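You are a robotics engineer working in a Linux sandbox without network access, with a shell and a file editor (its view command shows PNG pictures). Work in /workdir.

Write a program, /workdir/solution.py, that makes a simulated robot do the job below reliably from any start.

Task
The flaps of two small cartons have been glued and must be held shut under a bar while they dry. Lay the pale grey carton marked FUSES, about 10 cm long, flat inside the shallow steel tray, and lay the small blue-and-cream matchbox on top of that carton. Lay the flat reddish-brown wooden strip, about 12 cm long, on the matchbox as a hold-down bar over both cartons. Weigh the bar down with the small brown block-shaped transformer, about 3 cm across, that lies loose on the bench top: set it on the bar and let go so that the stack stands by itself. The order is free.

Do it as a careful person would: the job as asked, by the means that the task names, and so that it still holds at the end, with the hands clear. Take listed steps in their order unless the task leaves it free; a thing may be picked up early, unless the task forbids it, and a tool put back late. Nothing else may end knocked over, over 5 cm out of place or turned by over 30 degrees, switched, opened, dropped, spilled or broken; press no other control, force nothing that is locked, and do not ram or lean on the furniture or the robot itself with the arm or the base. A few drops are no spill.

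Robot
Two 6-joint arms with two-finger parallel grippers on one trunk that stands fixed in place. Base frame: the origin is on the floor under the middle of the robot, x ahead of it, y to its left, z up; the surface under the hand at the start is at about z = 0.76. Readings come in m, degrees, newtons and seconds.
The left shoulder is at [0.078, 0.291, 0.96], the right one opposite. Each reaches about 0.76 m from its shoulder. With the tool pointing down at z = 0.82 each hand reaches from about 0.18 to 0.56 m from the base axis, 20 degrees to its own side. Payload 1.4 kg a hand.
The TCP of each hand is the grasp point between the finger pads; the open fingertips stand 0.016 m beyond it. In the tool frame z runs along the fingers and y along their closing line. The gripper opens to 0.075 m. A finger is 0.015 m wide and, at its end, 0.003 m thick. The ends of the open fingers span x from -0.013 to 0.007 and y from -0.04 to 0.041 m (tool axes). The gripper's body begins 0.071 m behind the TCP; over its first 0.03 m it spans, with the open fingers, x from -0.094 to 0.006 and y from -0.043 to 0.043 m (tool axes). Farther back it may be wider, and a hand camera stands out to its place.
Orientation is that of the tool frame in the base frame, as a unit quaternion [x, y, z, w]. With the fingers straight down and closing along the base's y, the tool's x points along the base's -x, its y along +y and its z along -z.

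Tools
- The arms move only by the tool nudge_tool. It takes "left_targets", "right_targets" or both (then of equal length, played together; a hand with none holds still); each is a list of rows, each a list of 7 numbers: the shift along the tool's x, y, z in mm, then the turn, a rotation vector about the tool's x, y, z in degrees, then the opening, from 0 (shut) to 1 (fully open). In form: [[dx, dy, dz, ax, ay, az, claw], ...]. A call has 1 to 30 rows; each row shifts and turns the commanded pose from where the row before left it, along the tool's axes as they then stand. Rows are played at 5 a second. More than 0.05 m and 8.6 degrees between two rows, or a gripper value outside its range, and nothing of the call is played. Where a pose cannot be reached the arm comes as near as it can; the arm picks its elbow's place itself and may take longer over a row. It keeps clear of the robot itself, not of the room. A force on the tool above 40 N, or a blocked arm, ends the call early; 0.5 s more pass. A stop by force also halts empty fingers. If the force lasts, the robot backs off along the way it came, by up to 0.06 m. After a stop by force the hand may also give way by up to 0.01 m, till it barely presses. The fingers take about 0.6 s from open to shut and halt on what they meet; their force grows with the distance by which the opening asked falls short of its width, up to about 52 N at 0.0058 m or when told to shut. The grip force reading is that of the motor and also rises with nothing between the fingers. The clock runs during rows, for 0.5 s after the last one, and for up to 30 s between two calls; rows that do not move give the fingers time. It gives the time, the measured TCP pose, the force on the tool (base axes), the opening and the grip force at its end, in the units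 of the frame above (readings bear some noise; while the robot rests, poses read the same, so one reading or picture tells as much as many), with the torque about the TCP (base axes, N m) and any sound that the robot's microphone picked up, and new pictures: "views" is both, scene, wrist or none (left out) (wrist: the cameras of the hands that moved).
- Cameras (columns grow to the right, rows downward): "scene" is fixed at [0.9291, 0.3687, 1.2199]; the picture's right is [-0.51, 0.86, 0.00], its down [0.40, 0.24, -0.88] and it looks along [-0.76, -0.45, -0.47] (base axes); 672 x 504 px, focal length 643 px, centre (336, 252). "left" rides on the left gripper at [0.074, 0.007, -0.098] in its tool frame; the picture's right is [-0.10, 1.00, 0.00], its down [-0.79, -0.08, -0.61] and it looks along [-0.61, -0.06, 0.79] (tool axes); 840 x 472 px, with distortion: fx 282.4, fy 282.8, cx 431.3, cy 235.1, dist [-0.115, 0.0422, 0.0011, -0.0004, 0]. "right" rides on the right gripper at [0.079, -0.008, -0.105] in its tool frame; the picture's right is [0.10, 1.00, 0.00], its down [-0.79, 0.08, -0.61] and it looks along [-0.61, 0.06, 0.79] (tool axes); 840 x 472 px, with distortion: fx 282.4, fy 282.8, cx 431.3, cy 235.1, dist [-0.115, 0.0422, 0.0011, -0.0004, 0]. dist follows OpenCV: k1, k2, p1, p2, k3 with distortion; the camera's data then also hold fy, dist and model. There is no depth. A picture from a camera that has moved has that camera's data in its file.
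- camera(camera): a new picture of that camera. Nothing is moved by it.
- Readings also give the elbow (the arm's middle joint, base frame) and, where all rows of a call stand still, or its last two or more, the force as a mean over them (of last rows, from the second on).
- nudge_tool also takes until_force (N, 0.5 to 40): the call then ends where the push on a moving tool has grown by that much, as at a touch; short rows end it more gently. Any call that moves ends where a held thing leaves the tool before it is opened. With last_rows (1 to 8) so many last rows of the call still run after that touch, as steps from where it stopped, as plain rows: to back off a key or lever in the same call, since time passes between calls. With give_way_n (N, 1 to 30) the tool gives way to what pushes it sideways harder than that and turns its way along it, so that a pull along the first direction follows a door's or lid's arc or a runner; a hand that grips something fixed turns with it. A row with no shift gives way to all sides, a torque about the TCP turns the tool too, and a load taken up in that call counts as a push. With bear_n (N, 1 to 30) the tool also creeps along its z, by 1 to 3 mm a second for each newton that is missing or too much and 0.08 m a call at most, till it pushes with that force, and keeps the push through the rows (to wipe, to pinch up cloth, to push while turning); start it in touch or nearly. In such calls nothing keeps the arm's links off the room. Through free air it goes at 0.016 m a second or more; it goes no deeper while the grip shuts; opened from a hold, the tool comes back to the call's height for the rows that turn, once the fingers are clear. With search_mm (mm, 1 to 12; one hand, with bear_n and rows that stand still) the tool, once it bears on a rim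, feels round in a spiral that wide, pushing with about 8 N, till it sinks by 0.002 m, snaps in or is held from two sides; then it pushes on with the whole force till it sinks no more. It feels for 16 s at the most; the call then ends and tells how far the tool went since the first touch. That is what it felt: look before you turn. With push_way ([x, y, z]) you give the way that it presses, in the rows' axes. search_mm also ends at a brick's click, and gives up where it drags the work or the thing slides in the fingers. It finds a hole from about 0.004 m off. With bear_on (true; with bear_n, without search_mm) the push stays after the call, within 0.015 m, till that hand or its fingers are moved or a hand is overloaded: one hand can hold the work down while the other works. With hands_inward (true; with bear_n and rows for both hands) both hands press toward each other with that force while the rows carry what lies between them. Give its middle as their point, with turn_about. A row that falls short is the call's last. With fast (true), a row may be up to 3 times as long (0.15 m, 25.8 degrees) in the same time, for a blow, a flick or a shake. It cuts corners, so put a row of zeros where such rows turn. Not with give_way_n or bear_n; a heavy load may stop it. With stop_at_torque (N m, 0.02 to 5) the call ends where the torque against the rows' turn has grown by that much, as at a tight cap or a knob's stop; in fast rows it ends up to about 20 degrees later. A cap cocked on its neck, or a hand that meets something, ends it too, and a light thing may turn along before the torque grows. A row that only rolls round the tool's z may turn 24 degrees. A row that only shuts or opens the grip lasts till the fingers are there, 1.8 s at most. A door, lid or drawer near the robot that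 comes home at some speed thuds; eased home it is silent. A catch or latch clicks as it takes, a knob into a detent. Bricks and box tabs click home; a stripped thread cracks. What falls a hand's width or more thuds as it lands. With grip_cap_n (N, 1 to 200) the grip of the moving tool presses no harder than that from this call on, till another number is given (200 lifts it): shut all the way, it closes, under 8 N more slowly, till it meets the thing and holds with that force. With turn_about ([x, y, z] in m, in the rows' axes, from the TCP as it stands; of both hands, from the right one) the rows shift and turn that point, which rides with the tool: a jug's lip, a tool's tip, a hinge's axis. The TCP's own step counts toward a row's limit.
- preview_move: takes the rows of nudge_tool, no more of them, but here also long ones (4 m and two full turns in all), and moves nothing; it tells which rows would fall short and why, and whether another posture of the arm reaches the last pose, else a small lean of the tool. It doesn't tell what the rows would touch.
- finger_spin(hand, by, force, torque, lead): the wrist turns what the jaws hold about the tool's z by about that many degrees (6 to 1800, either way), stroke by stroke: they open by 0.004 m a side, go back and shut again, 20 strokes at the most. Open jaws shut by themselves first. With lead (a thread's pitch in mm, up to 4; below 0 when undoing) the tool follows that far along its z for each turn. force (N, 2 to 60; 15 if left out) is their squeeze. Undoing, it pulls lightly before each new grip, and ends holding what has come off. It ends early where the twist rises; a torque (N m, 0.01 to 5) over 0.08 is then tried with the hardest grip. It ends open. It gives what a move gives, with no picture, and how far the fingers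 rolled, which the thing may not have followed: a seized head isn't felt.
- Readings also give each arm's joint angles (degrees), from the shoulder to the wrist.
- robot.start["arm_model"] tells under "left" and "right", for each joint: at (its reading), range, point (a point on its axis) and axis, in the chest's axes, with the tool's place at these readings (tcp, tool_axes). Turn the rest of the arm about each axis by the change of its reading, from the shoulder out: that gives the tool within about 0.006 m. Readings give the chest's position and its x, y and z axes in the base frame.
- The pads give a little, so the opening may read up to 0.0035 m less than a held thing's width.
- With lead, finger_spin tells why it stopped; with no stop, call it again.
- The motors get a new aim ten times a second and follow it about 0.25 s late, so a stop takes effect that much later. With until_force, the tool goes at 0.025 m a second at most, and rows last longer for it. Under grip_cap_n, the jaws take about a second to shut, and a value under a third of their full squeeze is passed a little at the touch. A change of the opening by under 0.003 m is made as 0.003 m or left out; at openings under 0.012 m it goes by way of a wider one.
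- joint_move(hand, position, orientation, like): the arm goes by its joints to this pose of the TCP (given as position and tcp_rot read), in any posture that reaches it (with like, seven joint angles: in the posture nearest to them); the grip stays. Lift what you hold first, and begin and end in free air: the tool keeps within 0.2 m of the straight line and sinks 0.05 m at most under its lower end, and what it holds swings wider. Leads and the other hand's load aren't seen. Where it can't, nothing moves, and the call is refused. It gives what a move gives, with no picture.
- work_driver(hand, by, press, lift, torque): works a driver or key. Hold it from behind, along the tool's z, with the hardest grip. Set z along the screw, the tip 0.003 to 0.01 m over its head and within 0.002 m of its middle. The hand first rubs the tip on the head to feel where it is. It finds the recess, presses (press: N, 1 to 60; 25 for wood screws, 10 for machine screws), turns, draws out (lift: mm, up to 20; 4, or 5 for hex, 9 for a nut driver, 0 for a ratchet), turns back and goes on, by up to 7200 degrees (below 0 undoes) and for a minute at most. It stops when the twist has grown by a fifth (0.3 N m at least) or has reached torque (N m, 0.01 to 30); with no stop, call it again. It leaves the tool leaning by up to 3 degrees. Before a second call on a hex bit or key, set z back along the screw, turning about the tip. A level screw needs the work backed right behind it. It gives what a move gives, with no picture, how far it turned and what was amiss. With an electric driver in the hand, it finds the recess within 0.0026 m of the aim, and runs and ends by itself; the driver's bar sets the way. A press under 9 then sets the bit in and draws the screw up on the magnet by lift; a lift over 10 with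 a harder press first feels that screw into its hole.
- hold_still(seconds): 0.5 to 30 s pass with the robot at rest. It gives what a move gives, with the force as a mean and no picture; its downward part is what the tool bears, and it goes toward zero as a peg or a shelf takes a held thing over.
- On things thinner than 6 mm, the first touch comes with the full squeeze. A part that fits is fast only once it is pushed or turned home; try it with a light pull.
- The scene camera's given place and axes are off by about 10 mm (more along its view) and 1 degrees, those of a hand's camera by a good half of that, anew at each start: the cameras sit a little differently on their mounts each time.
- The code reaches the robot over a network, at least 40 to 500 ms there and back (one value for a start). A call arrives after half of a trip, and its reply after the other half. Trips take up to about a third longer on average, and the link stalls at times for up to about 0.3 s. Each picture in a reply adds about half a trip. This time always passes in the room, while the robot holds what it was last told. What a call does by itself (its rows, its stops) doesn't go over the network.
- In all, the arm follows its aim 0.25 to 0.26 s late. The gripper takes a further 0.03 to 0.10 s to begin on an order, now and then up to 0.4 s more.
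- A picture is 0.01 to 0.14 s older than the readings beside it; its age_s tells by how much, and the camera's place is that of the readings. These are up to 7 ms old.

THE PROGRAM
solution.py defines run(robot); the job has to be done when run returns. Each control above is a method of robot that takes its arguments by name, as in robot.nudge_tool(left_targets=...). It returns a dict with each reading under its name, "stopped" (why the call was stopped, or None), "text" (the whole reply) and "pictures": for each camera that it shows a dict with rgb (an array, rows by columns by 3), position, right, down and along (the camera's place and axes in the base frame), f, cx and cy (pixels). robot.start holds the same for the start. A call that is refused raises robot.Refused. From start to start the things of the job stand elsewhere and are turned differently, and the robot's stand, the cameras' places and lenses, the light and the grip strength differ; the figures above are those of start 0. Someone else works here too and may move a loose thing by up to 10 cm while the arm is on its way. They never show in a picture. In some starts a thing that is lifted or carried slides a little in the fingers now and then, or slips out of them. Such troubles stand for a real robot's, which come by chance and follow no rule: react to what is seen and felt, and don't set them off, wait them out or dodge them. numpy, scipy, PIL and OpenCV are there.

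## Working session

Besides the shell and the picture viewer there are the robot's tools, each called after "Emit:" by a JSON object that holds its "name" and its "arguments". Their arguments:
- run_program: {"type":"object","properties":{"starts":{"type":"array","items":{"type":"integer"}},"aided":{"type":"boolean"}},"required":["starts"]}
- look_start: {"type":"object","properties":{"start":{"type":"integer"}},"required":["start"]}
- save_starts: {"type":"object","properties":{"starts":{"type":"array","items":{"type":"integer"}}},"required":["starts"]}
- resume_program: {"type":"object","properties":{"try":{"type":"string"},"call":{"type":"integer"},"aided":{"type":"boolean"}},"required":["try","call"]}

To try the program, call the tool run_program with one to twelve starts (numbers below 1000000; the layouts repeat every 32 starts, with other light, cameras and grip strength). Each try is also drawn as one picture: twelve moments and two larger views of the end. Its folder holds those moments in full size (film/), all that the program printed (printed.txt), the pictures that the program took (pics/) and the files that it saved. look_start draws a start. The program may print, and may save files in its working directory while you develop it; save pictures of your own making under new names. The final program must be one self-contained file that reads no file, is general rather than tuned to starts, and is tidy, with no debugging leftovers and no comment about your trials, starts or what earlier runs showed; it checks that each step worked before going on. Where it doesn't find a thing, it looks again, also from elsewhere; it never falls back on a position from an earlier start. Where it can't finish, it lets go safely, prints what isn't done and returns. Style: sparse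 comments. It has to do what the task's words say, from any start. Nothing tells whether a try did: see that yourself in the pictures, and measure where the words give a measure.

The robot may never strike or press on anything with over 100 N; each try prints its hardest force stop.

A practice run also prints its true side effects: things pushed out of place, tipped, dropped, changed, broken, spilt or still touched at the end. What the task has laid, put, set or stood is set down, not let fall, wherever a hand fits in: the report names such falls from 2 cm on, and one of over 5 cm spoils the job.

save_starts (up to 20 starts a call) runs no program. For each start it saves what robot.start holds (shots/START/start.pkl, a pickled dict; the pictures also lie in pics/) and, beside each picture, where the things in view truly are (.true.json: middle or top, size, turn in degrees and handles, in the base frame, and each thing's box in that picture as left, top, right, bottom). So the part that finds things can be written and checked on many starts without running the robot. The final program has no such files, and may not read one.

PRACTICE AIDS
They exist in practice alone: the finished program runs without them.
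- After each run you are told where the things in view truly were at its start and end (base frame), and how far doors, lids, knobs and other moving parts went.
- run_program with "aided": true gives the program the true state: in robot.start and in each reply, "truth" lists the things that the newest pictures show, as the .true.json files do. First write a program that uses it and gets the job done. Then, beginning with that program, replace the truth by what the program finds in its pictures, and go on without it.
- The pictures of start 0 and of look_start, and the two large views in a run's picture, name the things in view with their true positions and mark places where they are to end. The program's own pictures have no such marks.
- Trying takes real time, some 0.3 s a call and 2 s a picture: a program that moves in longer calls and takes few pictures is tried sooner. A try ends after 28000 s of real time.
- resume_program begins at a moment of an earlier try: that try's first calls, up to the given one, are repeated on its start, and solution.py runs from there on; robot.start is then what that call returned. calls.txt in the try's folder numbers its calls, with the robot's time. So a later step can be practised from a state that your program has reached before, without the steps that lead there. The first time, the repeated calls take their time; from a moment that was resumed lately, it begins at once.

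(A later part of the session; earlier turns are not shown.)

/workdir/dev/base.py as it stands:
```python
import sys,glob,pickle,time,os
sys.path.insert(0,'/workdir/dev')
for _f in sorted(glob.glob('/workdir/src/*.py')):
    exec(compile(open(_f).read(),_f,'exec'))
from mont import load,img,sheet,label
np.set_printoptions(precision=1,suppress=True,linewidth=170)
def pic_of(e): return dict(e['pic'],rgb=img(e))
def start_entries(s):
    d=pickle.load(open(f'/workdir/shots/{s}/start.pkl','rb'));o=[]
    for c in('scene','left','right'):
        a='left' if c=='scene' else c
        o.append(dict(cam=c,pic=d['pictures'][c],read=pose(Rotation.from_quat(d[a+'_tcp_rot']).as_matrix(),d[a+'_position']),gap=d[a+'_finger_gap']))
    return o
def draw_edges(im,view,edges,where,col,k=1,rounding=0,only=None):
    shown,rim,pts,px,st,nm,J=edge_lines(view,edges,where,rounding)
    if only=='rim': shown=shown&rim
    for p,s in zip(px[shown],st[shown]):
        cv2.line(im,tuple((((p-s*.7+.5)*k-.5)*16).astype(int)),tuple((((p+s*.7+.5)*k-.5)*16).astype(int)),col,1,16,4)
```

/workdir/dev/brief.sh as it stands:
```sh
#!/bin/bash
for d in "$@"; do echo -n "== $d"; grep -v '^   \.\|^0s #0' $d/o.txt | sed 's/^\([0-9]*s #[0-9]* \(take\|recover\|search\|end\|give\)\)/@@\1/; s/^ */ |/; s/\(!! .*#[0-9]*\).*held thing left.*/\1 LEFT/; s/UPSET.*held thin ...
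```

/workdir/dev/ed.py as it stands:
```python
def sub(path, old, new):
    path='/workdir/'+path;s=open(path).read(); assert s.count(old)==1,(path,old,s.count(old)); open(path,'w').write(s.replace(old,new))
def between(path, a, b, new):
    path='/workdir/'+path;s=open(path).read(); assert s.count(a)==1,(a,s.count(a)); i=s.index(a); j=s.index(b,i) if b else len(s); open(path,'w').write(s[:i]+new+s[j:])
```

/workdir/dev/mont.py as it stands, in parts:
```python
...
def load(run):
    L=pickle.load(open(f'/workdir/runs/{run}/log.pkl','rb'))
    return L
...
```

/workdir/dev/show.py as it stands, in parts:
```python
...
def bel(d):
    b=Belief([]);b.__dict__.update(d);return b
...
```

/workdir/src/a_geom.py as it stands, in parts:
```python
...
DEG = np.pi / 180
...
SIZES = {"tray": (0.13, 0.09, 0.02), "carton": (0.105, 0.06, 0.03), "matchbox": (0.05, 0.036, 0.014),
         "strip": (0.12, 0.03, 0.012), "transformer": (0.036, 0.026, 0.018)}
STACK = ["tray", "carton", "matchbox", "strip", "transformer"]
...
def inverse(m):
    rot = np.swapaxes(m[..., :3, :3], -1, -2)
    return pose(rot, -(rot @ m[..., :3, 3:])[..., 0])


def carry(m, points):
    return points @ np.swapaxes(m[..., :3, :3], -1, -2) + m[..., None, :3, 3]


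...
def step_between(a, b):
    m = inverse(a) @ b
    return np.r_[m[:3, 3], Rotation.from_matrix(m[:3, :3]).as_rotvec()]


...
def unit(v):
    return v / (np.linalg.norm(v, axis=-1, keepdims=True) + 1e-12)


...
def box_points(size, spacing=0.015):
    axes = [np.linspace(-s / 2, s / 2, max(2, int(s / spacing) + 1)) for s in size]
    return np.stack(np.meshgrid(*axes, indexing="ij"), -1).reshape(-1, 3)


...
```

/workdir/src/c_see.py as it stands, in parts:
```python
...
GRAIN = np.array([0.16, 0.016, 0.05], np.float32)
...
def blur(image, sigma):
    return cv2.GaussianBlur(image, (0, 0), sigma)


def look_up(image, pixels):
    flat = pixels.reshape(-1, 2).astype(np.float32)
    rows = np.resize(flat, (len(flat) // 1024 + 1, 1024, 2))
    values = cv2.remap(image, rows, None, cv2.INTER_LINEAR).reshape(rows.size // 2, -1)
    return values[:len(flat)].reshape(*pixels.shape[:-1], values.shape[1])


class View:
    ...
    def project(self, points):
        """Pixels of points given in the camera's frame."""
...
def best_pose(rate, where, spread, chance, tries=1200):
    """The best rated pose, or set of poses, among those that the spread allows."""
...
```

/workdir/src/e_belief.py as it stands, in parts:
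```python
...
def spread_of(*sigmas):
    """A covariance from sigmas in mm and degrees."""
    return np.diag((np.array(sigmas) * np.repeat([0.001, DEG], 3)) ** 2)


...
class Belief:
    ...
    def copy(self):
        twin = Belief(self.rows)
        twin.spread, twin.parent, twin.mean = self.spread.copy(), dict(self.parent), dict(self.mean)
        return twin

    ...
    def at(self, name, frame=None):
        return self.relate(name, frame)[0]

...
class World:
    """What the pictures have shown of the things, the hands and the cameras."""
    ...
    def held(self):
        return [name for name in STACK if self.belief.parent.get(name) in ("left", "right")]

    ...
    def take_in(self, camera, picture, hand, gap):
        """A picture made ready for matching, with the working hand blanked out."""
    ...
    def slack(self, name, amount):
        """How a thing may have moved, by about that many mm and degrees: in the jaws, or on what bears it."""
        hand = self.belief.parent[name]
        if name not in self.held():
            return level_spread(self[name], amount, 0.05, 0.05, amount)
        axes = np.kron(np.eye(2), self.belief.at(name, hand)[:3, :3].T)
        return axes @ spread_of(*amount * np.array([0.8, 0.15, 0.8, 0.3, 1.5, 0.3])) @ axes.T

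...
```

```bash
cd /workdir; ./dev/brief.sh runs/014_start5 runs/014_start9 ; sed -n '/put matchbox/,$p' runs/014_start5/o.txt | head -50
```

```text
== runs/014_start5
#4 take carton @2 |plan right lean 5 w 0.06 gap 0.075 cost 1.2
#8 take carton @4 |plan right lean 5 w 0.06 gap 0.075 cost 1.2 |low [-1 -1 0] |#25 put carton @12 |low [2 0 1] rel [2 0 10] true [2 0 9] |placed True rel [3 -1 9] true [2 0 9] twist 0
#45 take matchbox @20 |plan right lean -0 w 0.036 gap 0.058 cost 0.7 |low [1 0 0] |#62 put matchbox @28 |UPSET #74 the hand did not come down where it should
#74 recover  @34 |#77 put matchbox @36 |UPSET #89 the hand did not come down where it should
#89 recover  @42 |#92 put matchbox @44 |UPSET #107 the hand did not come down where it should
#107 recover  @52 |#110 put matchbox @54 |UPSET #122 the hand did not come down where it should
#122 recover  @60 |#125 put matchbox @62 |UPSET #140 the hand did not come down where it should
#140 recover  @70 |#143 put matchbox @72 |UPSET #154 the hand did not come down where it should
#154 recover  @78 |#157 put matchbox @80 |UPSET #168 the hand did not come down where it should
#168 recover  @86 |#171 put matchbox @88 |UPSET #182 the hand did not come down where it should
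#182 recover  @94 |#185 put matchbox @96 |UPSET #199 the hand did not come down where it should
#199 recover  @104 |#202 put matchbox @106 |UPSET #217 the hand did not come down where it should
#217 recover  @114 |#220 put matchbox @116 |UPSET #231 the hand did not come down where it should
#231 give_up  @122
#236 end
== runs/014_start9
#4 take carton @2 |plan right lean 10 w 0.06 gap 0.075 cost 1.0
#8 take carton @4 |plan right lean 10 w 0.06 gap 0.075 cost 1.0 |low [-1 0 0] |#25 put carton @12 |low [0 2 0] rel [0 2 9] true [0 1 9] |placed True rel [1 2 9] true [1 2 9] twist 0
#48 take matchbox @22 |plan right lean 15 w 0.036 gap 0.058 cost 0.9 |UPSET #52 things have moved since the step was planned
#52 recover  @24
#55 take matchbox @26
#55 give_up  @26
#56 end
91s #62 put matchbox @28
   . 28 r  match+ 2.02/2.03 v0.8 tray+ 1.81/1.88 v0.8 carto+ 1.80/1.91 v0.7 strip+ 1.88/1.96 v0.3
   . 29 s  match- 0.37 v0.6 tray+ 1.75/1.75 v0.7 carto+ 2.17/2.17 v0.7 strip+ 2.14/2.15 v1.0 trans+ 1.83/1.87 v1.0
   .  holds [-5 0 21] lean -36.8 gap 0.0353
   . 30 r  match+ 2.16/2.19 v0.8 tray+ 1.97/1.94 v0.8 carto+ 2.18/2.19 v0.6 strip+ 2.03/2.07 v0.3
   . 31 s  match- 0.45 v0.7 tray+ 1.85/1.86 v0.7 carto+ 2.06/2.06 v0.5 strip+ 2.16/2.16 v1.0 trans+ 1.83/1.85 v1.0
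   .  holds [-4 0 21] lean -37.3 gap 0.0353
   .lined [-1 0 -3] [-0.4  0.7 -0.3] E [ 2.2 -3.9 -2.2 -0.5  0.3 -3.8] rel [-1 0 30] true [-7 -7 36]
   .down 108s #72 False [5 4 8]
   . 32 r  match+ 2.06/2.06 v0.8 tray+ 2.00/1.98 v0.8 carto+ 1.40/2.03 v0.6 strip+ 2.21/2.26 v0.4
   . 33 s  match- 0.24 v0.6 tray+ 2.20/2.23 v0.7 carto+ 2.05/2.07 v0.5 strip+ 2.18/2.18 v1.0 trans+ 1.77/1.76 v1.0
   .  holds [-5 0 20] lean -37.5 gap 0.0353
   UPSET 108s #74 the hand did not come down where it should
108s #74 recover  @34
   . 34 r  match+ 2.00/2.01 v0.8 tray+ 1.74/1.77 v0.8 carto+ 1.91/1.92 v0.9 strip+ 2.01/2.06 v0.4
   . 35 s  match- 0.47 v0.6 tray+ 1.78/1.80 v0.7 carto+ 2.15/2.15 v0.5 strip+ 2.15/2.15 v1.0 trans+ 1.89/1.90 v1.0
111s #77 put matchbox @36
   . 36 r  match+ 2.05/2.06 v0.8 tray+ 1.32/1.46/1.42 v0.8 carto+ 1.79/1.80 v0.9 strip+ 2.08/2.14 v0.4
   . 37 s  match- 0.32 v0.6 tray+ 1.97/1.95 v0.7 carto+ 2.14/2.14 v0.7 strip+ 2.14/2.15 v1.0 trans+ 1.85/1.85 v1.0
   .  holds [-5 0 21] lean -37.7 gap 0.0353
   . 38 r  match+ 2.07/2.07 v0.8 tray+ 1.96/1.94 v0.8 carto+ 2.11/2.11 v0.8 strip+ 2.05/2.07 v0.3
   . 39 s  match- 0.28 v0.7 tray+ 2.12/2.14 v0.7 carto+ 1.87/1.93 v0.5 strip+ 2.14/2.13 v1.0 trans+ 1.88/1.89 v1.0
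   .  holds [-5 0 21] lean -37.6 gap 0.0353
   .lined [-1 -1 -3] [-0.4  0.1 -0.1] E [ 2.1 -4.6 -2.2 -0.6  0.4 -3.7] rel [-2 -1 30] true [-7 -8 36]
   .down 123s #87 False [4 3 8]
   . 40 r  match+ 2.08/2.08 v0.8 tray+ 1.85/1.88 v0.8 carto+ 1.91/2.02 v0.8 strip+ 2.12/2.07 v0.4
   . 41 s  match- 0.27 v0.6 tray+ 1.90/1.98 v0.7 carto+ 1.67/1.95 v0.5 strip+ 2.08/2.10 v1.0 trans+ 1.76/1.80 v1.0
   .  holds [-5 0 20] lean -38.1 gap 0.0353
   UPSET 123s #89 the hand did not come down where it should
123s #89 recover  @42
   . 42 r  match+ 2.05/2.05 v0.8 tray+ 1.71/1.41 v0.8 carto+ 2.04/2.06 v0.9 strip+ 2.06/2.05 v0.4
   . 43 s  match- 0.39 v0.7 tray+ 2.07/2.10 v0.7 carto+ 2.13/2.19 v0.5 strip+ 2.12/2.13 v1.0 trans+ 1.74/1.73 v1.0
126s #92 put matchbox @44
   . 44 r  match+ 2.08/2.09 v0.8 tray+ 1.64/1.65 v0.7 carto+ 2.03/2.04 v0.9 strip+ 2.00/2.02 v0.5
   . 45 s  match- 0.34 v0.7 tray+ 1.93/1.97 v0.7 carto+ 2.16/2.16 v0.6 strip+ 2.11/2.14 v1.0 trans+ 1.84/1.85 v1.0
   .  holds [-5 0 20] lean -37.9 gap 0.0353
   . 46 r  match+ 2.05/2.06 v0.8 tray+ 1.91/1.93 v0.8 carto+ 2.07/2.07 v0.8 strip+ 1.96/1.97 v0.4
   . 47 s  match- 0.41 v0.7 tray+ 2.11/2.13 v0.7 carto+ 1.91/1.93 v0.5 strip+ 2.12/2.12 v1.0 trans+ 1.89/1.89 v1.0
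   .  holds [-5 0 20] lean -38.2 gap 0.0353
   . 48 r  match+ 2.05/2.05 v0.8 tray+ 1.75/1.75 v0.8 carto+ 2.00/2.00 v0.8 strip+ 1.95/1.95 v0.4
   . 49 s  match- 0.30 v0.6 tray+ 2.06/2.04 v0.7 carto+ 1.93/1.92 v0.5 strip+ 2.11/2.10 v1.0 trans+ 1.78/1.78 v1.0
   .  holds [-5 0 20] lean -38.4 gap 0.0353
   .lined [-1 0 0] [0.2 0.  0.3] E [ 2.7 -4.1 -2.6 -0.7  0.4 -3.8] rel [-1 0 33] true [-6 -6 39]
   .down 143s #105 False [6 6 9]
   . 50 r  match+ 2.09/2.09 v0.8 tray+ 1.73/1.71 v0.8 carto+ 1.81/2.07 v0.6 strip+ 2.04/2.08 v0.4
   . 51 s  match- 0.29 v0.6 tray+ 1.62/2.01 v0.5 carto+ 2.00/2.04 v0.5 strip+ 2.13/2.14 v1.0 trans+ 1.69/1.69 v1.0
   .  holds [-5 0 20] lean -38.3 gap 0.0353
   UPSET 143s #107 the hand did not come down where it should
143s #107 recover  @52
   . 52 r  match+ 2.13/2.13 v0.8 tray+ 1.50/1.53 v0.8 carto+ 1.86/2.01 v0.9 strip+ 1.82/1.89 v0.5
```

```bash
cd /workdir/dev; export OMP_NUM_THREADS=1 OPENBLAS_NUM_THREADS=1; sed -n '/take matchbox/,/put matchbox/p' ../runs/014_start5/o.txt; python show.py 014_start5 24,26,27,28,29,30 2.5 b matchbox
```

```text
67s #45 take matchbox @20
   plan right lean -0 w 0.036 gap 0.058 cost 0.7
   . 20 r  tray+ 1.32/1.43/1.45 v0.4 carto+ 1.76/1.91 v0.4 match+ 2.11/2.11 v1.0 strip+ 2.26/2.23 v1.0 trans+ 1.43/1.58 v1.0
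   . 21 s  tray+ 1.67/1.69 v0.7 carto+ 2.21/2.22 v0.7 strip+ 2.19/2.18 v1.0 match+ 2.10/2.10 v1.0 trans+ 1.63/1.73 v1.0
   . 22 r  match+ 2.05/2.05 v1.0 strip+ 2.18/2.19 v1.0 trans+ 1.61/1.59 v0.9
   . 23 s  tray+ 1.41/1.25/1.25 v0.7 carto+ 2.12/2.12 v0.7 strip+ 2.22/2.23 v1.0 match+ 1.96/1.97 v0.8 trans+ 1.74/1.81 v1.0
   .lined [-1 -2 -2] [ 0.2 -0.1  0. ] E [-2.6 -5.1  0.5  0.9 -0.  -3.4]
   .down 86s #56 True [0 0 0]
   . 24 r  match+ 1.91/1.91 v1.0 strip+ 2.15/2.15 v1.0 trans+ 1.58/1.64 v0.9
   . 25 s  tray+ 1.40/1.28/1.26 v0.7 carto+ 2.16/2.15 v0.7 strip+ 2.16/2.16 v1.0 match+ 1.68/1.68 v0.5 trans+ 1.78/1.83 v1.0
   low [1 0 0]
   . 26 r  match+ 1.68/2.09 v0.7 tray+ 1.58/1.65 v0.3 strip+ 2.26/2.26 v1.0 trans+ 1.74/1.72 v0.9
   . 27 s  match- 0.57 v0.5 tray+ 1.48/1.33 v0.7 carto+ 2.11/2.11 v0.7 strip+ 2.18/2.18 v1.0 trans+ 1.76/1.80 v1.0
   .  holds [-3 0 22] lean -37.5 gap 0.0353
91s #62 put matchbox @28
```

View /workdir/out/a.png

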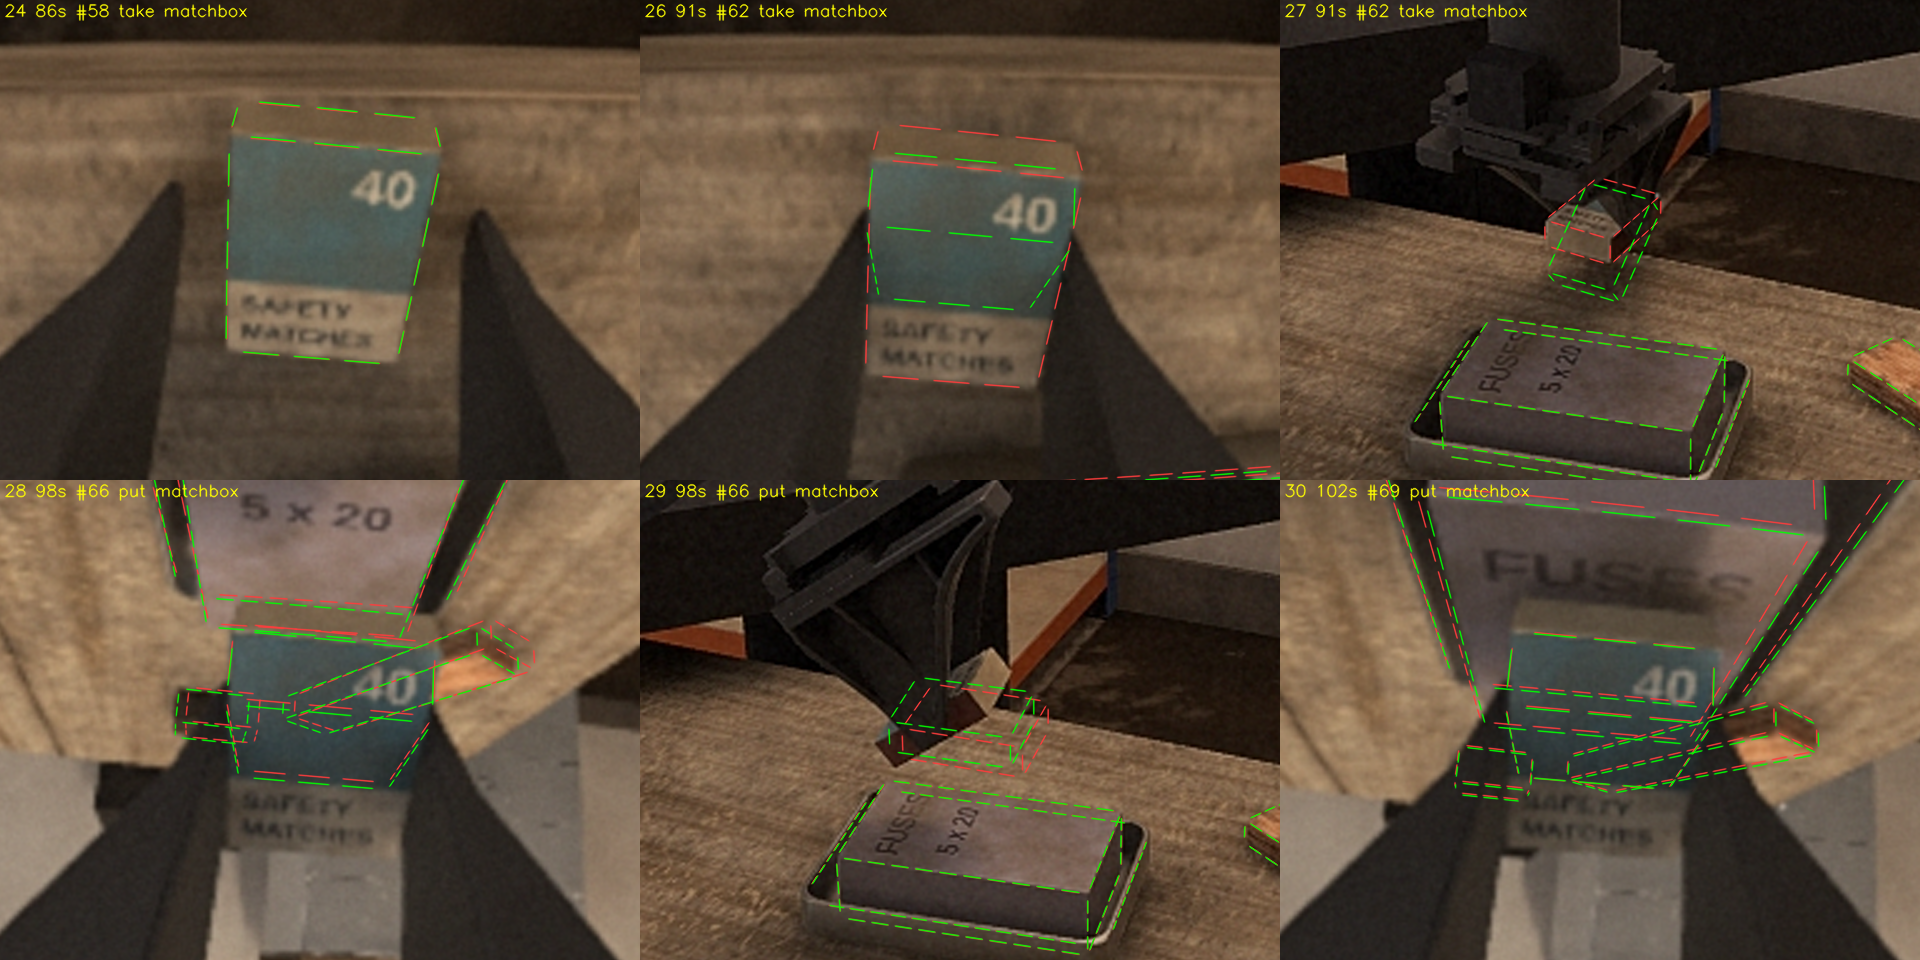

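```bash
cd /workdir; ./dev/brief.sh runs/014_start6 | cut -c1-420 | head -12; ./dev/brief.sh runs/014_start8 runs/014_start19;  grep -h "holds" runs/014_start6/o.txt | awk '{print $3,$4,$5,$7}' | tr '\n' ';'
```

```text
== runs/014_start6
#4 take carton @2 |plan left lean -10 w 0.06 gap 0.075 cost 3.0 |low [0 0 1] |#21 put carton @10 |low [2 1 1] rel [1 1 10] true [2 1 9] |placed True rel [2 2 9] true [2 1 9] twist -1
#41 take matchbox @18 |plan left lean -15 w 0.036 gap 0.058 cost 1.2 |low [-2 2 1] |#58 put matchbox @26 |UPSET #75 the hand did not come down where it should
#75 recover  @36 |#78 put matchbox @38 |UPSET #89 the hand did not come down where it should
#89 recover  @44 |#92 put matchbox @46 |UPSET #106 the hand did not come down where it should
#106 recover  @54 |#109 put matchbox @56 |UPSET #120 the hand did not come down where it should
#120 recover  @62 |#123 put matchbox @64 |UPSET #134 the hand did not come down where it should
#134 recover  @70 |#137 put matchbox @72 |UPSET #148 the hand did not come down where it should
#148 recover  @78 |#151 put matchbox @80 |UPSET #161 the hand did not come down where it should
#161 recover  @86 |#164 put matchbox @88 |UPSET #174 the hand did not come down where it should
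#174 recover  @94 |#177 put matchbox @96 |UPSET #188 the hand did not come down where it should
#188 recover  @102 |#191 put matchbox @104 |UPSET #204 the hand did not come down where it should
== runs/014_start8
#4 take carton @2 |plan right lean -40 w 0.06 gap 0.075 cost 4.2
#8 take carton @4 |plan right lean -40 w 0.06 gap 0.075 cost 4.2 |UPSET #12 things have moved since the step was planned
#12 recover  @6
#15 take carton @8 |plan right lean -40 w 0.06 gap 0.075 cost 4.3 |low [-2 0 -1] |#33 put carton @16 |low [-2 1 1] rel [-2 1 10] true [-2 3 10] |placed True rel [-3 3 9] true [-2 3 9] twist 1
#56 take matchbox @26 |plan right lean -40 w 0.036 gap 0.058 cost 3.9 |low [-1 0 0] |#73 put matchbox @34 |low [0 0 0] rel [0 1 22] true [0 0 24] |placed True rel [1 1 22] true [1 0 22] twist -0
#95 take strip @44 |plan right lean -40 w 0.03 gap 0.052 cost 4.7 |low [-1 1 0] |#112 put strip @52 |low [2 2 0] rel [2 2 13] true [2 2 13] |placed True rel [1 1 13] true [2 2 13] twist -0
#137 take transformer @64 |plan left lean -40 w 0.026 gap 0.048 cost 4.2 |low [0 1 0] |#159 put transformer @74 |UPSET #169 things have moved since the step was planned
#169 recover  @80 |#172 put transformer @82 |UPSET #189 the hand did not come down where it should
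#189 recover  @92 |#192 put transformer @94 |UPSET #204 the hand did not come down where it should
#204 recover  @100 |#207 put transformer @102 |low [1 2 1] rel [1 2 16] true [-12 -5 20] |placed False rel [-12 -4 15] true [-11 -5 15] twist -9
#229 take transformer @112 |plan right lean -50 w 0.026 gap 0.048 cost 6.0 |low [-1 0 0] |#253 put transformer @124 |low [3 3 1] rel [3 3 16] true [3 2 16] |placed True rel [4 3 15] true [4 3 15] twist -1
#282 end
== runs/014_start19
#4 take carton @2 |plan right lean -35 w 0.06 gap 0.075 cost 3.5
#8 take carton @4 |plan right lean -35 w 0.06 gap 0.075 cost 3.5 |low [-1 1 0] |#28 put carton @14 |low [0 0 0] rel [0 0 9] true [2 1 9] |placed True rel [-1 1 9] true [1 1 9] twist 0
#52 take matchbox @24 |plan right lean -35 w 0.036 gap 0.058 cost 3.1 |UPSET #56 things have moved since the step was planned
#56 recover  @26
#59 take matchbox @28 |plan right lean -40 w 0.036 gap 0.058 cost 4.1 |low [0 -1 0] |#76 put matchbox @36 |low [0 1 1] rel [0 1 23] true [1 4 24] |placed True rel [2 5 22] true [1 5 22] twist -2
#96 take strip @46 |plan right lean -45 w 0.03 gap 0.052 cost 6.4 |low [0 1 0] |#117 put strip @56 |low [0 1 1] rel [0 1 14] true [0 0 13] |placed True rel [0 0 13] true [0 0 13] twist -0
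#138 take transformer @66 |plan left lean -45 w 0.026 gap 0.048 cost 6.3 |low [-2 2 -1] |#155 put transformer @74 |UPSET #162 things have moved since the step was planned
#162 recover  @78 |#165 put transformer @80 |low [0 0 -1] rel [0 0 13] true [-7 5 18] |placed True rel [-4 2 15] true [-5 4 15] twist -90
#194 end
[-2 0 17] -9.4;[-2 0 16] -9.9;[-2 0 16] -9.7;[-2 0 15] -10.0;[-6 0 20] -45.5;[-7 0 20] -45.3;[-7 0 21] -45.1;[-6 0 20] -45.5;[-6 0 19] -45.5;[-6 0 20] -45.3;[-6 0 19] -45.5;[-7 0 20] -45.2;[-6 -1 20] -45.4;[5 -1 15] -31.4;[-2 -1 21] -46.8;[-2 -1 20] -47.0;[-3 -1 21] -46.7;[-1 -1 19] -47.4;[-1 -1 19] -47.2;[-1 -1 19] -47.1;[-1 -1 19] -47.5;[-1 -1 19] -47.3;[-1 -1 18] -47.4;[-1 -1 18] -47.7;[-1 -1 18] -47.6;[-1 -1 18] -47.5;[-1 -1 18] -47.8;[-1 -1 18] -47.5;[-1 -1 18] -47.4;[0 -1 18] -47.8;[-1 -1 18] -47.4;[-1 -1 18] -47.6;[-1 -1 18] -47.7;[-1 -1 18] -47.4;[-1 -1 18] -47.7;[-1 -1 18] -47.6;[-1 -1 18] -47.6;[-1 -1 18] -47.7;[-1 -1 18] -47.5;[-1 -1 18] -47.7;[-1 -1 18] -47.5;[-1 -1 18] -47.5;[-1 -1 19] -47.7;[-1 -1 19] -47.5;[-1 -1 19] -47.4;[-1 -1 19] -47.6;[-1 -1 19] -47.2;[-1 -1 19] -47.6;[1 0 24] -34.7;[-3 0 22] -47.0;[-3 -1 21] -47.0;[-3 -1 21] -47.1;[3 0 26] -35.0;[3 0 26] -34.9;[-3 0 26] -46.8;
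```

```bash
cd /workdir/dev; export OMP_NUM_THREADS=1 OPENBLAS_NUM_THREADS=1; sed -n '/#159 put trans/,/#229/p' ../runs/014_start8/o.txt | grep -v '^   \. [0-9]* s' | cut -c1-110 | head -40; python show.py 014_start8 72,76,78,79,104,105 3.5 b transformer
```

```text
226s #159 put transformer @74
   . 74 l  trans+ 1.57/1.82 v0.7 tray+ 1.78/1.76 v0.6 carto+ 1.36/1.36/1.36 v0.5 strip+ 2.06/2.06 v0.9 match+ 
   .  holds [-1 0 13] lean -41.3 gap 0.0252
   . 76 l  trans? 1.12/1.23/1.18 v0.7 tray+ 1.94/1.76 v0.6 carto+ 1.44/1.47/1.35 v0.5 strip+ 2.18/2.19 v0.7 ma
   .  holds [-1 0 13] lean -41.5 gap 0.0252
   . 78 l  trans+ 1.42/1.37/2.00 v0.7 tray+ 1.70/1.48 v0.6 carto+ 1.37/1.36/1.40 v0.5 strip+ 2.10/2.12 v0.9 ma
   .  holds [0 -1 22] lean -59.2 gap 0.0252
   UPSET 239s #169 things have moved since the step was planned
239s #169 recover  @80
   . 80 l  trans+ 1.78/1.85 v0.7 tray+ 1.86/1.70 v0.7 carto+ 1.44/1.45/1.41 v0.5 strip+ 2.04/2.02 v0.9 match+ 
242s #172 put transformer @82
   . 82 l  trans+ 1.50/1.75 v0.8 carto+ 1.56/1.57 v0.3 strip+ 1.88/1.89 v0.9
   .  holds [-1 -1 24] lean -59.8 gap 0.0252
   . 84 l  trans+ 1.76/1.78 v0.8 tray+ 1.50/1.74 v0.6 carto+ 1.74/1.73 v0.5 strip+ 2.21/2.21 v1.0
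   .  holds [-1 -1 25] lean -59.8 gap 0.0252
   . 86 l  trans+ 1.85/1.87 v0.8 tray+ 1.39/1.39/1.40 v0.5 carto+ 1.65/1.68 v0.5 strip+ 2.16/2.17 v1.0
   .  holds [-1 -1 24] lean -60.0 gap 0.0252
   . 88 l  trans+ 1.92/1.94 v0.8 tray+ 1.34/1.46/1.49 v0.5 carto+ 1.63/1.64 v0.5 strip+ 2.17/2.18 v1.0
   .  holds [-1 -1 24] lean -59.8 gap 0.0252
   .lined [0 1 -1] [-0.2 -0.1 -0. ] E [-0.6  3.9 -4.7  0.5 -1.6 -1.2] rel [0 2 25] true [-13 -1 30]
   .down 264s #187 False [-1 1 2]
   . 90 l  trans+ 1.36/1.09/1.51 v0.7 tray+ 1.41/1.42/1.43 v0.6 carto+ 1.81/1.82 v0.5 strip+ 2.20/2.18 v1.0
   .  holds [-8 1 34] lean -87.1 gap 0.0252
   UPSET 264s #189 the hand did not come down where it should
264s #189 recover  @92
   . 92 l  trans+ 1.38/1.32/1.58 v0.7 tray+ 1.74/1.84 v0.5 carto+ 1.61/1.59 v0.5 strip+ 2.15/2.16 v1.0
268s #192 put transformer @94
   . 94 l  trans+ 1.92/1.28 v0.7 strip+ 1.89/1.88 v0.8
   .  holds [0 2 23] lean -61.8 gap 0.0252
   . 96 l  trans+ 1.85/1.73 v0.8 tray+ 1.80/1.84 v0.5 carto+ 1.83/1.83 v0.5 strip+ 2.11/2.15 v1.0
   .  holds [-1 2 24] lean -60.9 gap 0.0252
   .lined [-1 -1 -4] [ 0.6 -0.6  0.3] E [-0.6  2.2 -4.6  0.9 -1.6 -1.3] rel [0 -1 23] true [-11 -8 27]
   .down 280s #202 False [1 0 2]
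   . 98 l  trans+ 1.23/1.54 v0.5 tray+ 1.57/1.61 v0.6 carto+ 1.87/1.84 v0.5 strip+ 2.32/2.36 v1.0
   .  holds [5 0 15] lean -59.7 gap 0.0252
   UPSET 280s #204 the hand did not come down where it should
280s #204 recover  @100
   . 100 l  trans+ 1.44/1.71 v0.7 tray+ 2.03/2.05 v0.3 carto+ 1.73/1.74 v0.5 strip+ 2.00/2.01 v1.0
284s #207 put transformer @102
   . 102 l  trans+ 1.71/1.78 v0.7 strip+ 1.95/1.96 v0.9
```

View /workdir/out/a.png

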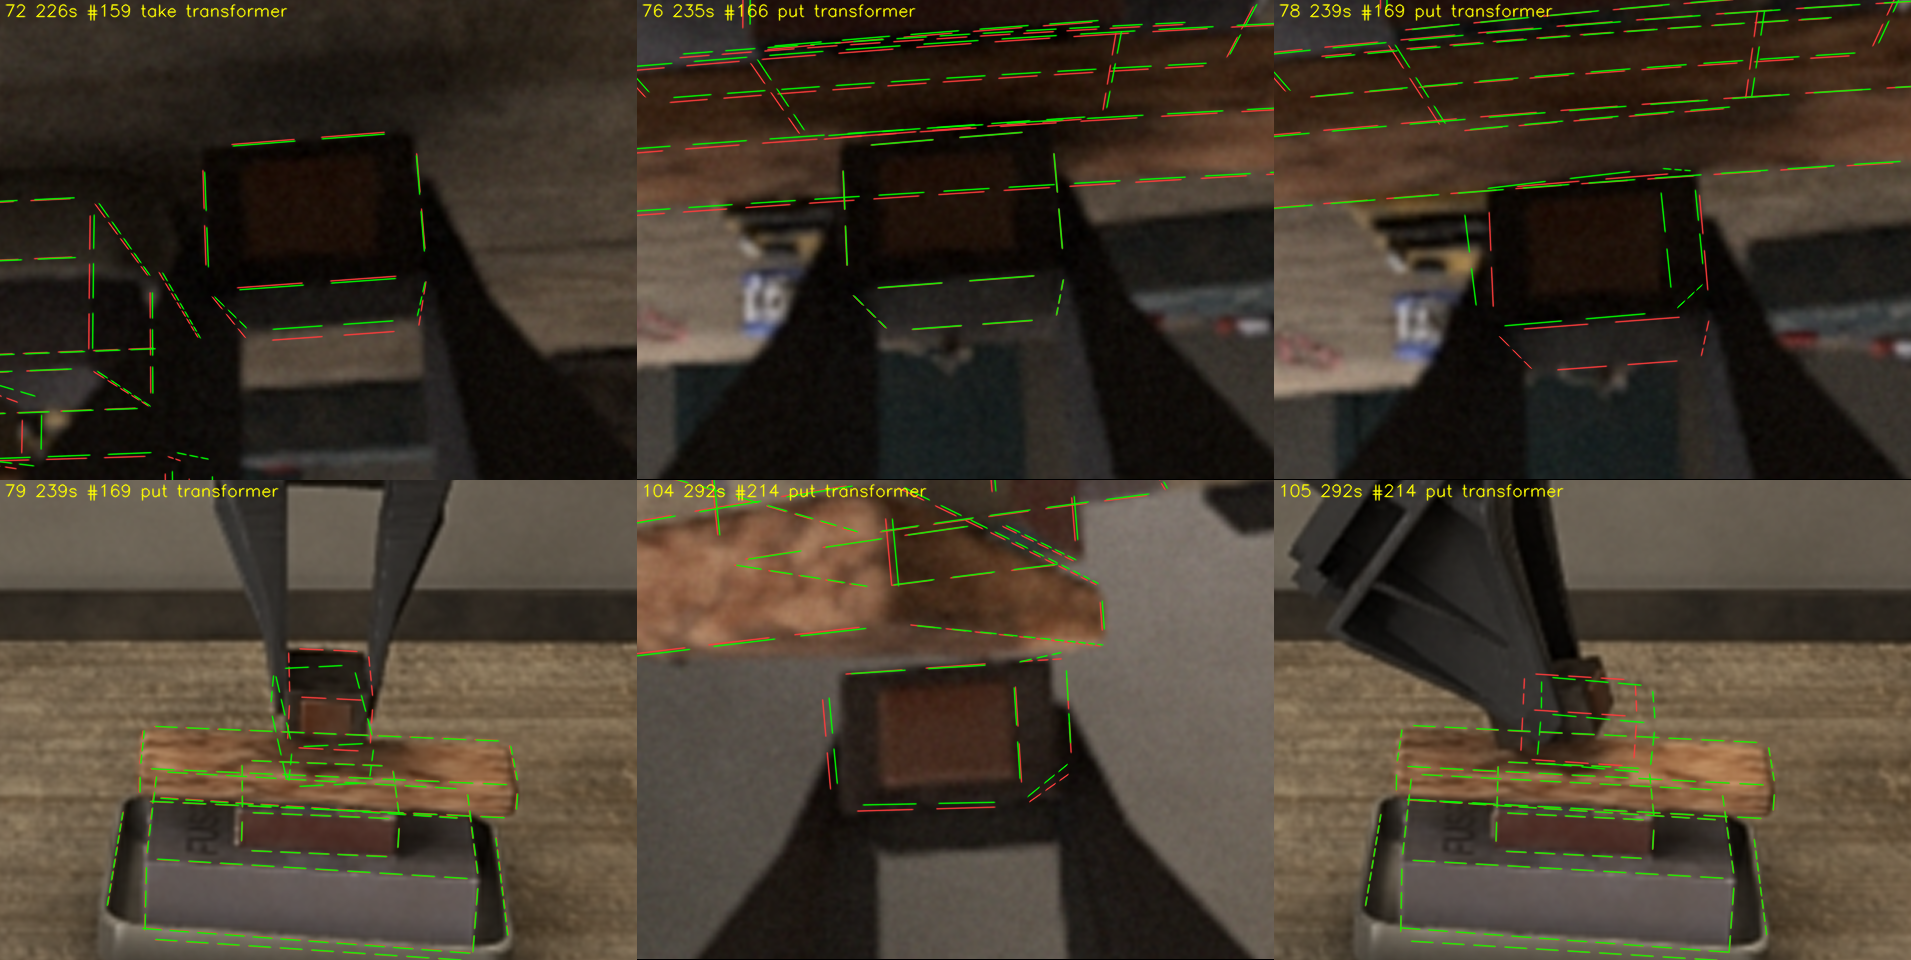

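```bash
cd /workdir/dev; export OMP_NUM_THREADS=1 OPENBLAS_NUM_THREADS=1; cat mont.py; cat >> ../src/c_see.py <<'EOF'


class Skin:
    """The pattern on a thing's faces as one picture showed it, to know the thing's pose again by."""

    def __init__(self, view, name, where):
        size, eye = np.array(SIZES[name]), inverse(where)[:3, 3]
        normals = np.diag(np.sign(eye))
        grids = [np.unique(box_points((size - 0.004) * (normal == 0), size.sum() / 55), axis=0) + normal * size / 2
                 for normal in normals]
        face = np.repeat(range(3), [len(grid) for grid in grids])
        points = np.concatenate(grids)
        seen = look_up(self.pattern(view), view.project(carry(where, points)))
        weights = seen[:, 3] * (unit(eye - points) * normals[face]).sum(1)
        keep = weights > 0.2
        self.points, self.colours, self.weights = points[keep].astype(np.float32), seen[keep, :3], weights[keep]
        self.faces = np.eye(3, dtype=np.float32)[face[keep]]

    @staticmethod
    def pattern(view):
        return np.dstack([blur(view.colour, 1.5) / GRAIN, view.free])

    def rater(self, view):
        """A function that tells how well the pattern correlates with the picture at given poses."""
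        pattern, noise = self.pattern(view), 0.3 * self.weights.sum() + 1e-9

        def rate(poses):
            seen = look_up(pattern, view.project(carry(poses.astype(np.float32), self.points)))
            weights = (seen[..., 3] * self.weights).astype(np.float32)[..., None]
            shares = np.swapaxes(weights * self.faces, 1, 2)
            shares /= shares.sum(2, keepdims=True) + 1e-6
            a, b = (colours - self.faces @ (shares @ colours) for colours in (seen[..., :3], self.colours))
            aa, bb, ab = ((weights * p * q).sum((1, 2)) for p, q in ((a, a), (b, b), (a, b)))
            return ab / np.sqrt((aa + noise) * (bb + noise))

        return rate
EOF
cat > t_skin.py <<'EOF'
from show import *
def view_of(e):
    W=World();W.belief=bel(e['belief']).copy();W.finger_fits.update({'left':9,'right':9});W.casts[e['cam']]=list(e['casts'][:-1])
    return W,W.take_in(e['cam'],pic_of(e),e['hand'],e['gap'])
for run in sys.argv[1:]:
    L=load(run);last=None;skin=None;print(run)
    for i,e in enumerate(L):
        if e['cam']=='scene' or 'after' not in e: continue
        B=bel(e['after']);held=[n for n in STACK if B.parent.get(n) in('left','right')]
        if not held: last=e;skin=None;continue
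        n=held[0];W,v=view_of(e)
        if skin is None:
            skin=Skin(view_of(last)[1],n,bel(last['after']).at(n,v.frame));p0=bel(e['belief']).at(n,v.frame);print('\n ',n[:5],len(skin.points),end=' ');k=0
        k+=1
        if k>7: continue
        r=skin.rater(v)
        best=best_pose(r,p0,W.slack(n,8)+spread_of(.5,.5,.5,.5,.5,.5),W.chance)
        st=step_between(p0,best)
        print('|%d %.2f %.2f %.2f(%.0f,%.0f)'%(i,*r(np.array([p0,B.at(n,v.frame),best])),np.linalg.norm(st[:3])*1e3,np.linalg.norm(st[3:])/DEG),end='')
    print()
EOF
PYTHONPATH=. python - <<'EOF'
from ed import *
sub('src/e_belief.py','spread_of(*amount * np.array([0.8, 0.15, 0.8, 0.3, 1.5, 0.3]))','spread_of(0.8 * amount, 0.1, 0.8 * amount, 0.2, 1.2 * amount, 0.2)')
EOF
time python t_skin.py 014_start5 014_start6 014_start8 014_start19 014_start11 014_start13 010_start1 010_start3
```

```text
import pickle,sys,cv2,numpy as np
def load(run):
    L=pickle.load(open(f'/workdir/runs/{run}/log.pkl','rb'))
    return L
def img(e): return cv2.imdecode(e['pic']['rgb'],1)
def sheet(ims,cols,path,w=None):
    if w: ims=[cv2.resize(i,(w,int(i.shape[0]*w/i.shape[1])),interpolation=cv2.INTER_AREA) for i in ims]
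    H=max(i.shape[0] for i in ims);W=max(i.shape[1] for i in ims)
    S=np.zeros((H*-(-len(ims)//cols),W*cols,3),np.uint8)
    for k,i in enumerate(ims): S[k//cols*H:k//cols*H+i.shape[0],k%cols*W:k%cols*W+i.shape[1]]=i
    cv2.imwrite(path,S[...,::-1])
def label(i,t):
    i=np.ascontiguousarray(i);cv2.putText(i,t,(4,16),0,.55,(255,255,0),1,16);return i
if __name__=='__main__':
    L=load(sys.argv[1]);tags=sys.argv[2].split(',')
    ims=[label(img(e)[0:400,190:670].copy(),e['tag']) for e in L if e['cam']!='scene' and e['tag'].split()[-1] in tags]
    sheet(ims,len(tags),'out/a.png',w=400)
014_start5

  carto 464 |10 0.79 0.86 0.86(4,0)|12 0.66 0.80 0.80(4,0)|14 0.69 0.80 0.81(4,0)|16 0.71 0.81 0.81(3,0)
  match 576 |26 0.97 0.39 0.97(0,0)|28 0.96 0.44 0.96(1,1)|30 0.96 0.47 0.96(0,0)|32 0.95 0.48 0.96(1,1)|34 0.95 0.52 0.96(1,0)|36 0.95 0.48 0.96(1,0)|38 0.95 0.48 0.96(0,0)
014_start6

  carto 592 |8 0.82 0.82 0.82(1,0)|10 0.74 0.76 0.78(3,1)|12 0.77 0.77 0.78(2,1)|14 0.78 0.77 0.78(3,1)
  match 576 |24 0.96 0.48 0.96(1,0)|26 0.76 0.42 0.77(0,2)|28 0.75 0.42 0.76(1,3)|30 0.75 0.41 0.76(1,2)|32 0.75 0.42 0.76(2,2)|34 0.75 0.43 0.76(2,2)|36 0.75 0.40 0.76(2,2)
014_start8

  carto 365 |14 0.49 0.49 0.52(1,0)|16 0.43 0.42 0.48(0,1)|18 0.47 0.46 0.54(2,1)|20 0.43 0.42 0.51(0,2)|22 0.28 0.27 0.29(1,1)
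  match 519 |32 0.93 0.17 0.93(0,1)|34 0.92 0.02 0.92(0,0)|36 0.92 -0.03 0.93(0,0)|38 0.92 -0.01 0.93(0,0)|40 0.92 0.02 0.93(1,0)
  strip 297 |50 0.80 0.82 0.82(1,0)|52 0.64 0.63 0.64(0,0)|54 0.64 0.66 0.65(1,1)|56 0.62 0.64 0.64(3,0)|58 0.63 0.64 0.64(1,1)|60 0.64 0.66 0.66(1,1)
  trans 463 |72 0.76 0.75 0.77(1,1)|74 0.75 0.74 0.79(2,3)|76 0.78 0.74 0.79(1,1)|78 0.76 0.40 0.76(1,0)|80 0.74 0.32 0.74(0,0)|82 0.78 0.40 0.79(1,1)|84 0.79 0.43 0.79(1,2)
  trans 160 |122 0.91 0.90 0.93(1,1)|124 0.93 0.93 0.95(2,0)|126 0.92 0.92 0.93(1,0)|128 0.93 0.92 0.94(1,0)|130 0.92 0.89 0.94(2,1)|132 0.94 0.90 0.94(1,3)
014_start19

  carto 554 |12 0.68 0.66 0.72(1,1)|14 -0.01 -0.03 0.32(15,9)|16 0.04 0.02 0.39(14,8)|18 0.03 0.01 0.37(13,9)|20 0.01 -0.01 0.26(5,24)
  match 375 |34 0.52 0.31 0.57(1,4)|36 0.47 0.29 0.55(3,4)|38 0.47 0.30 0.57(1,6)|40 0.47 0.28 0.58(2,6)|42 0.54 0.35 0.61(1,3)
  strip 30 |54 0.87 0.87 0.87(0,0)|56 0.61 0.57 0.67(6,17)|58 0.64 0.61 0.66(3,2)|60 0.67 0.64 0.69(2,2)|62 0.69 0.66 0.70(2,1)
  trans 160 |72 0.80 0.80 0.81(3,1)|74 0.75 0.75 0.76(3,2)|76 0.74 0.72 0.75(4,1)|78 0.68 0.70 0.72(4,4)|80 0.75 0.77 0.77(6,4)|82 0.80 0.81 0.81(3,2)|84 0.74 0.75 0.75(2,3)
014_start11

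  carto 588 |12 0.42 0.50 0.61(2,2)|14 0.62 0.62 0.63(0,0)|16 0.68 0.67 0.70(0,1)|18 0.68 0.66 0.69(2,1)|20 0.56 0.53 0.65(13,2)
  match 624 |32 0.58 0.58 0.63(3,4)|34 0.34 0.32 0.43(2,9)|36 0.08 0.27 0.42(3,11)|38 0.10 0.29 0.43(5,12)|40 0.10 0.31 0.43(3,12)
  strip 360 |52 0.87 0.86 0.87(2,0)|54 0.63 0.63 0.67(2,4)|56 0.64 0.65 0.67(2,3)|58 0.64 0.65 0.67(1,3)|60 0.65 0.65 0.67(2,3)
  trans 528 |72 0.55 0.81 0.82(3,2)|74 0.41 0.82 0.85(5,5)|76 0.45 0.80 0.82(6,5)|78 0.42 0.79 0.83(6,5)|80 0.42 0.81 0.84(6,4)
014_start13

  carto 127 |10 0.20 0.21 0.34(6,8)|12 0.17 0.17 0.24(5,18)|14 0.15 0.13 0.38(15,24)|16 0.37 0.36 0.41(2,4)|18 0.16 0.15 0.24(8,16)|20 0.03 0.02 0.37(6,21)
  match 468 |34 0.97 0.97 0.97(0,0)|36 0.97 0.97 0.98(0,0)|38 0.97 0.97 0.97(1,2)|40 0.97 0.97 0.97(0,0)
  strip 387 |50 0.78 0.79 0.79(0,0)|52 0.64 0.64 0.64(0,0)|54 0.66 0.66 0.66(0,0)|56 0.64 0.65 0.64(0,0)|58 0.66 0.66 0.66(0,0)
  trans 235 |72 0.56 0.57 0.60(2,3)|74 0.25 0.30 0.41(15,7)|76 0.42 0.35 0.45(3,5)|78 0.31 0.31 0.41(18,7)|80 0.46 0.43 0.49(3,1)
010_start1

  carto 589 |10 0.68 0.68 0.68(0,0)|12 0.08 0.43 0.44(13,1)|14 0.17 0.47 0.49(12,1)|16 0.14 0.45 0.48(13,1)|18 0.12 0.43 0.46(12,2)|20 0.12 0.33 0.45(16,0)
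  match 324 |32 0.49 0.49 0.55(2,5)|34 0.47 0.46 0.54(9,8)|36 0.45 0.47 0.53(12,2)|38 0.45 0.46 0.49(2,1)|40 0.54 0.22 0.58(4,5)
  strip 252 |50 0.36 0.84 0.82(4,1)|52 0.34 0.65 0.67(4,0)|54 0.34 0.69 0.70(4,0)|56 0.24 0.67 0.70(3,1)|58 0.36 0.69 0.72(4,0)
  trans 160 |70 0.66 0.68 0.69(6,4)|72 0.63 0.66 0.71(8,8)|74 0.68 0.67 0.74(6,4)|76 0.65 0.61 0.71(9,4)|78 0.73 0.42 0.77(7,3)|80 0.66 0.70 0.73(9,2)|82 0.68 0.69 0.72(7,1)
010_start3

  carto 478 |12 0.87 0.87 0.87(1,1)|14 0.50 0.68 0.69(4,0)|16 0.54 0.72 0.72(5,0)|18 0.55 0.71 0.71(3,1)
  match 576 |32 0.96 0.97 0.97(0,0)|34 0.97 0.98 0.98(1,0)|36 0.97 0.97 0.98(1,0)|38 0.97 0.98 0.98(1,0)
  strip 387 |50 0.88 0.88 0.89(1,0)|52 0.83 0.82 0.83(1,1)|54 0.82 0.82 0.82(0,0)|56 0.81 0.81 0.81(0,0)
  trans 528 |68 0.88 0.88 0.88(0,0)
  trans 528 |78 0.86 0.86 0.86(1,1)|80 0.60 0.80 0.83(4,2)|82 0.52 0.82 0.83(6,1)|84 0.53 0.79 0.81(5,1)|86 0.51 0.80 0.81(4,1)
real	0m57.208s
user	0m57.268s
sys	0m0.553s
```

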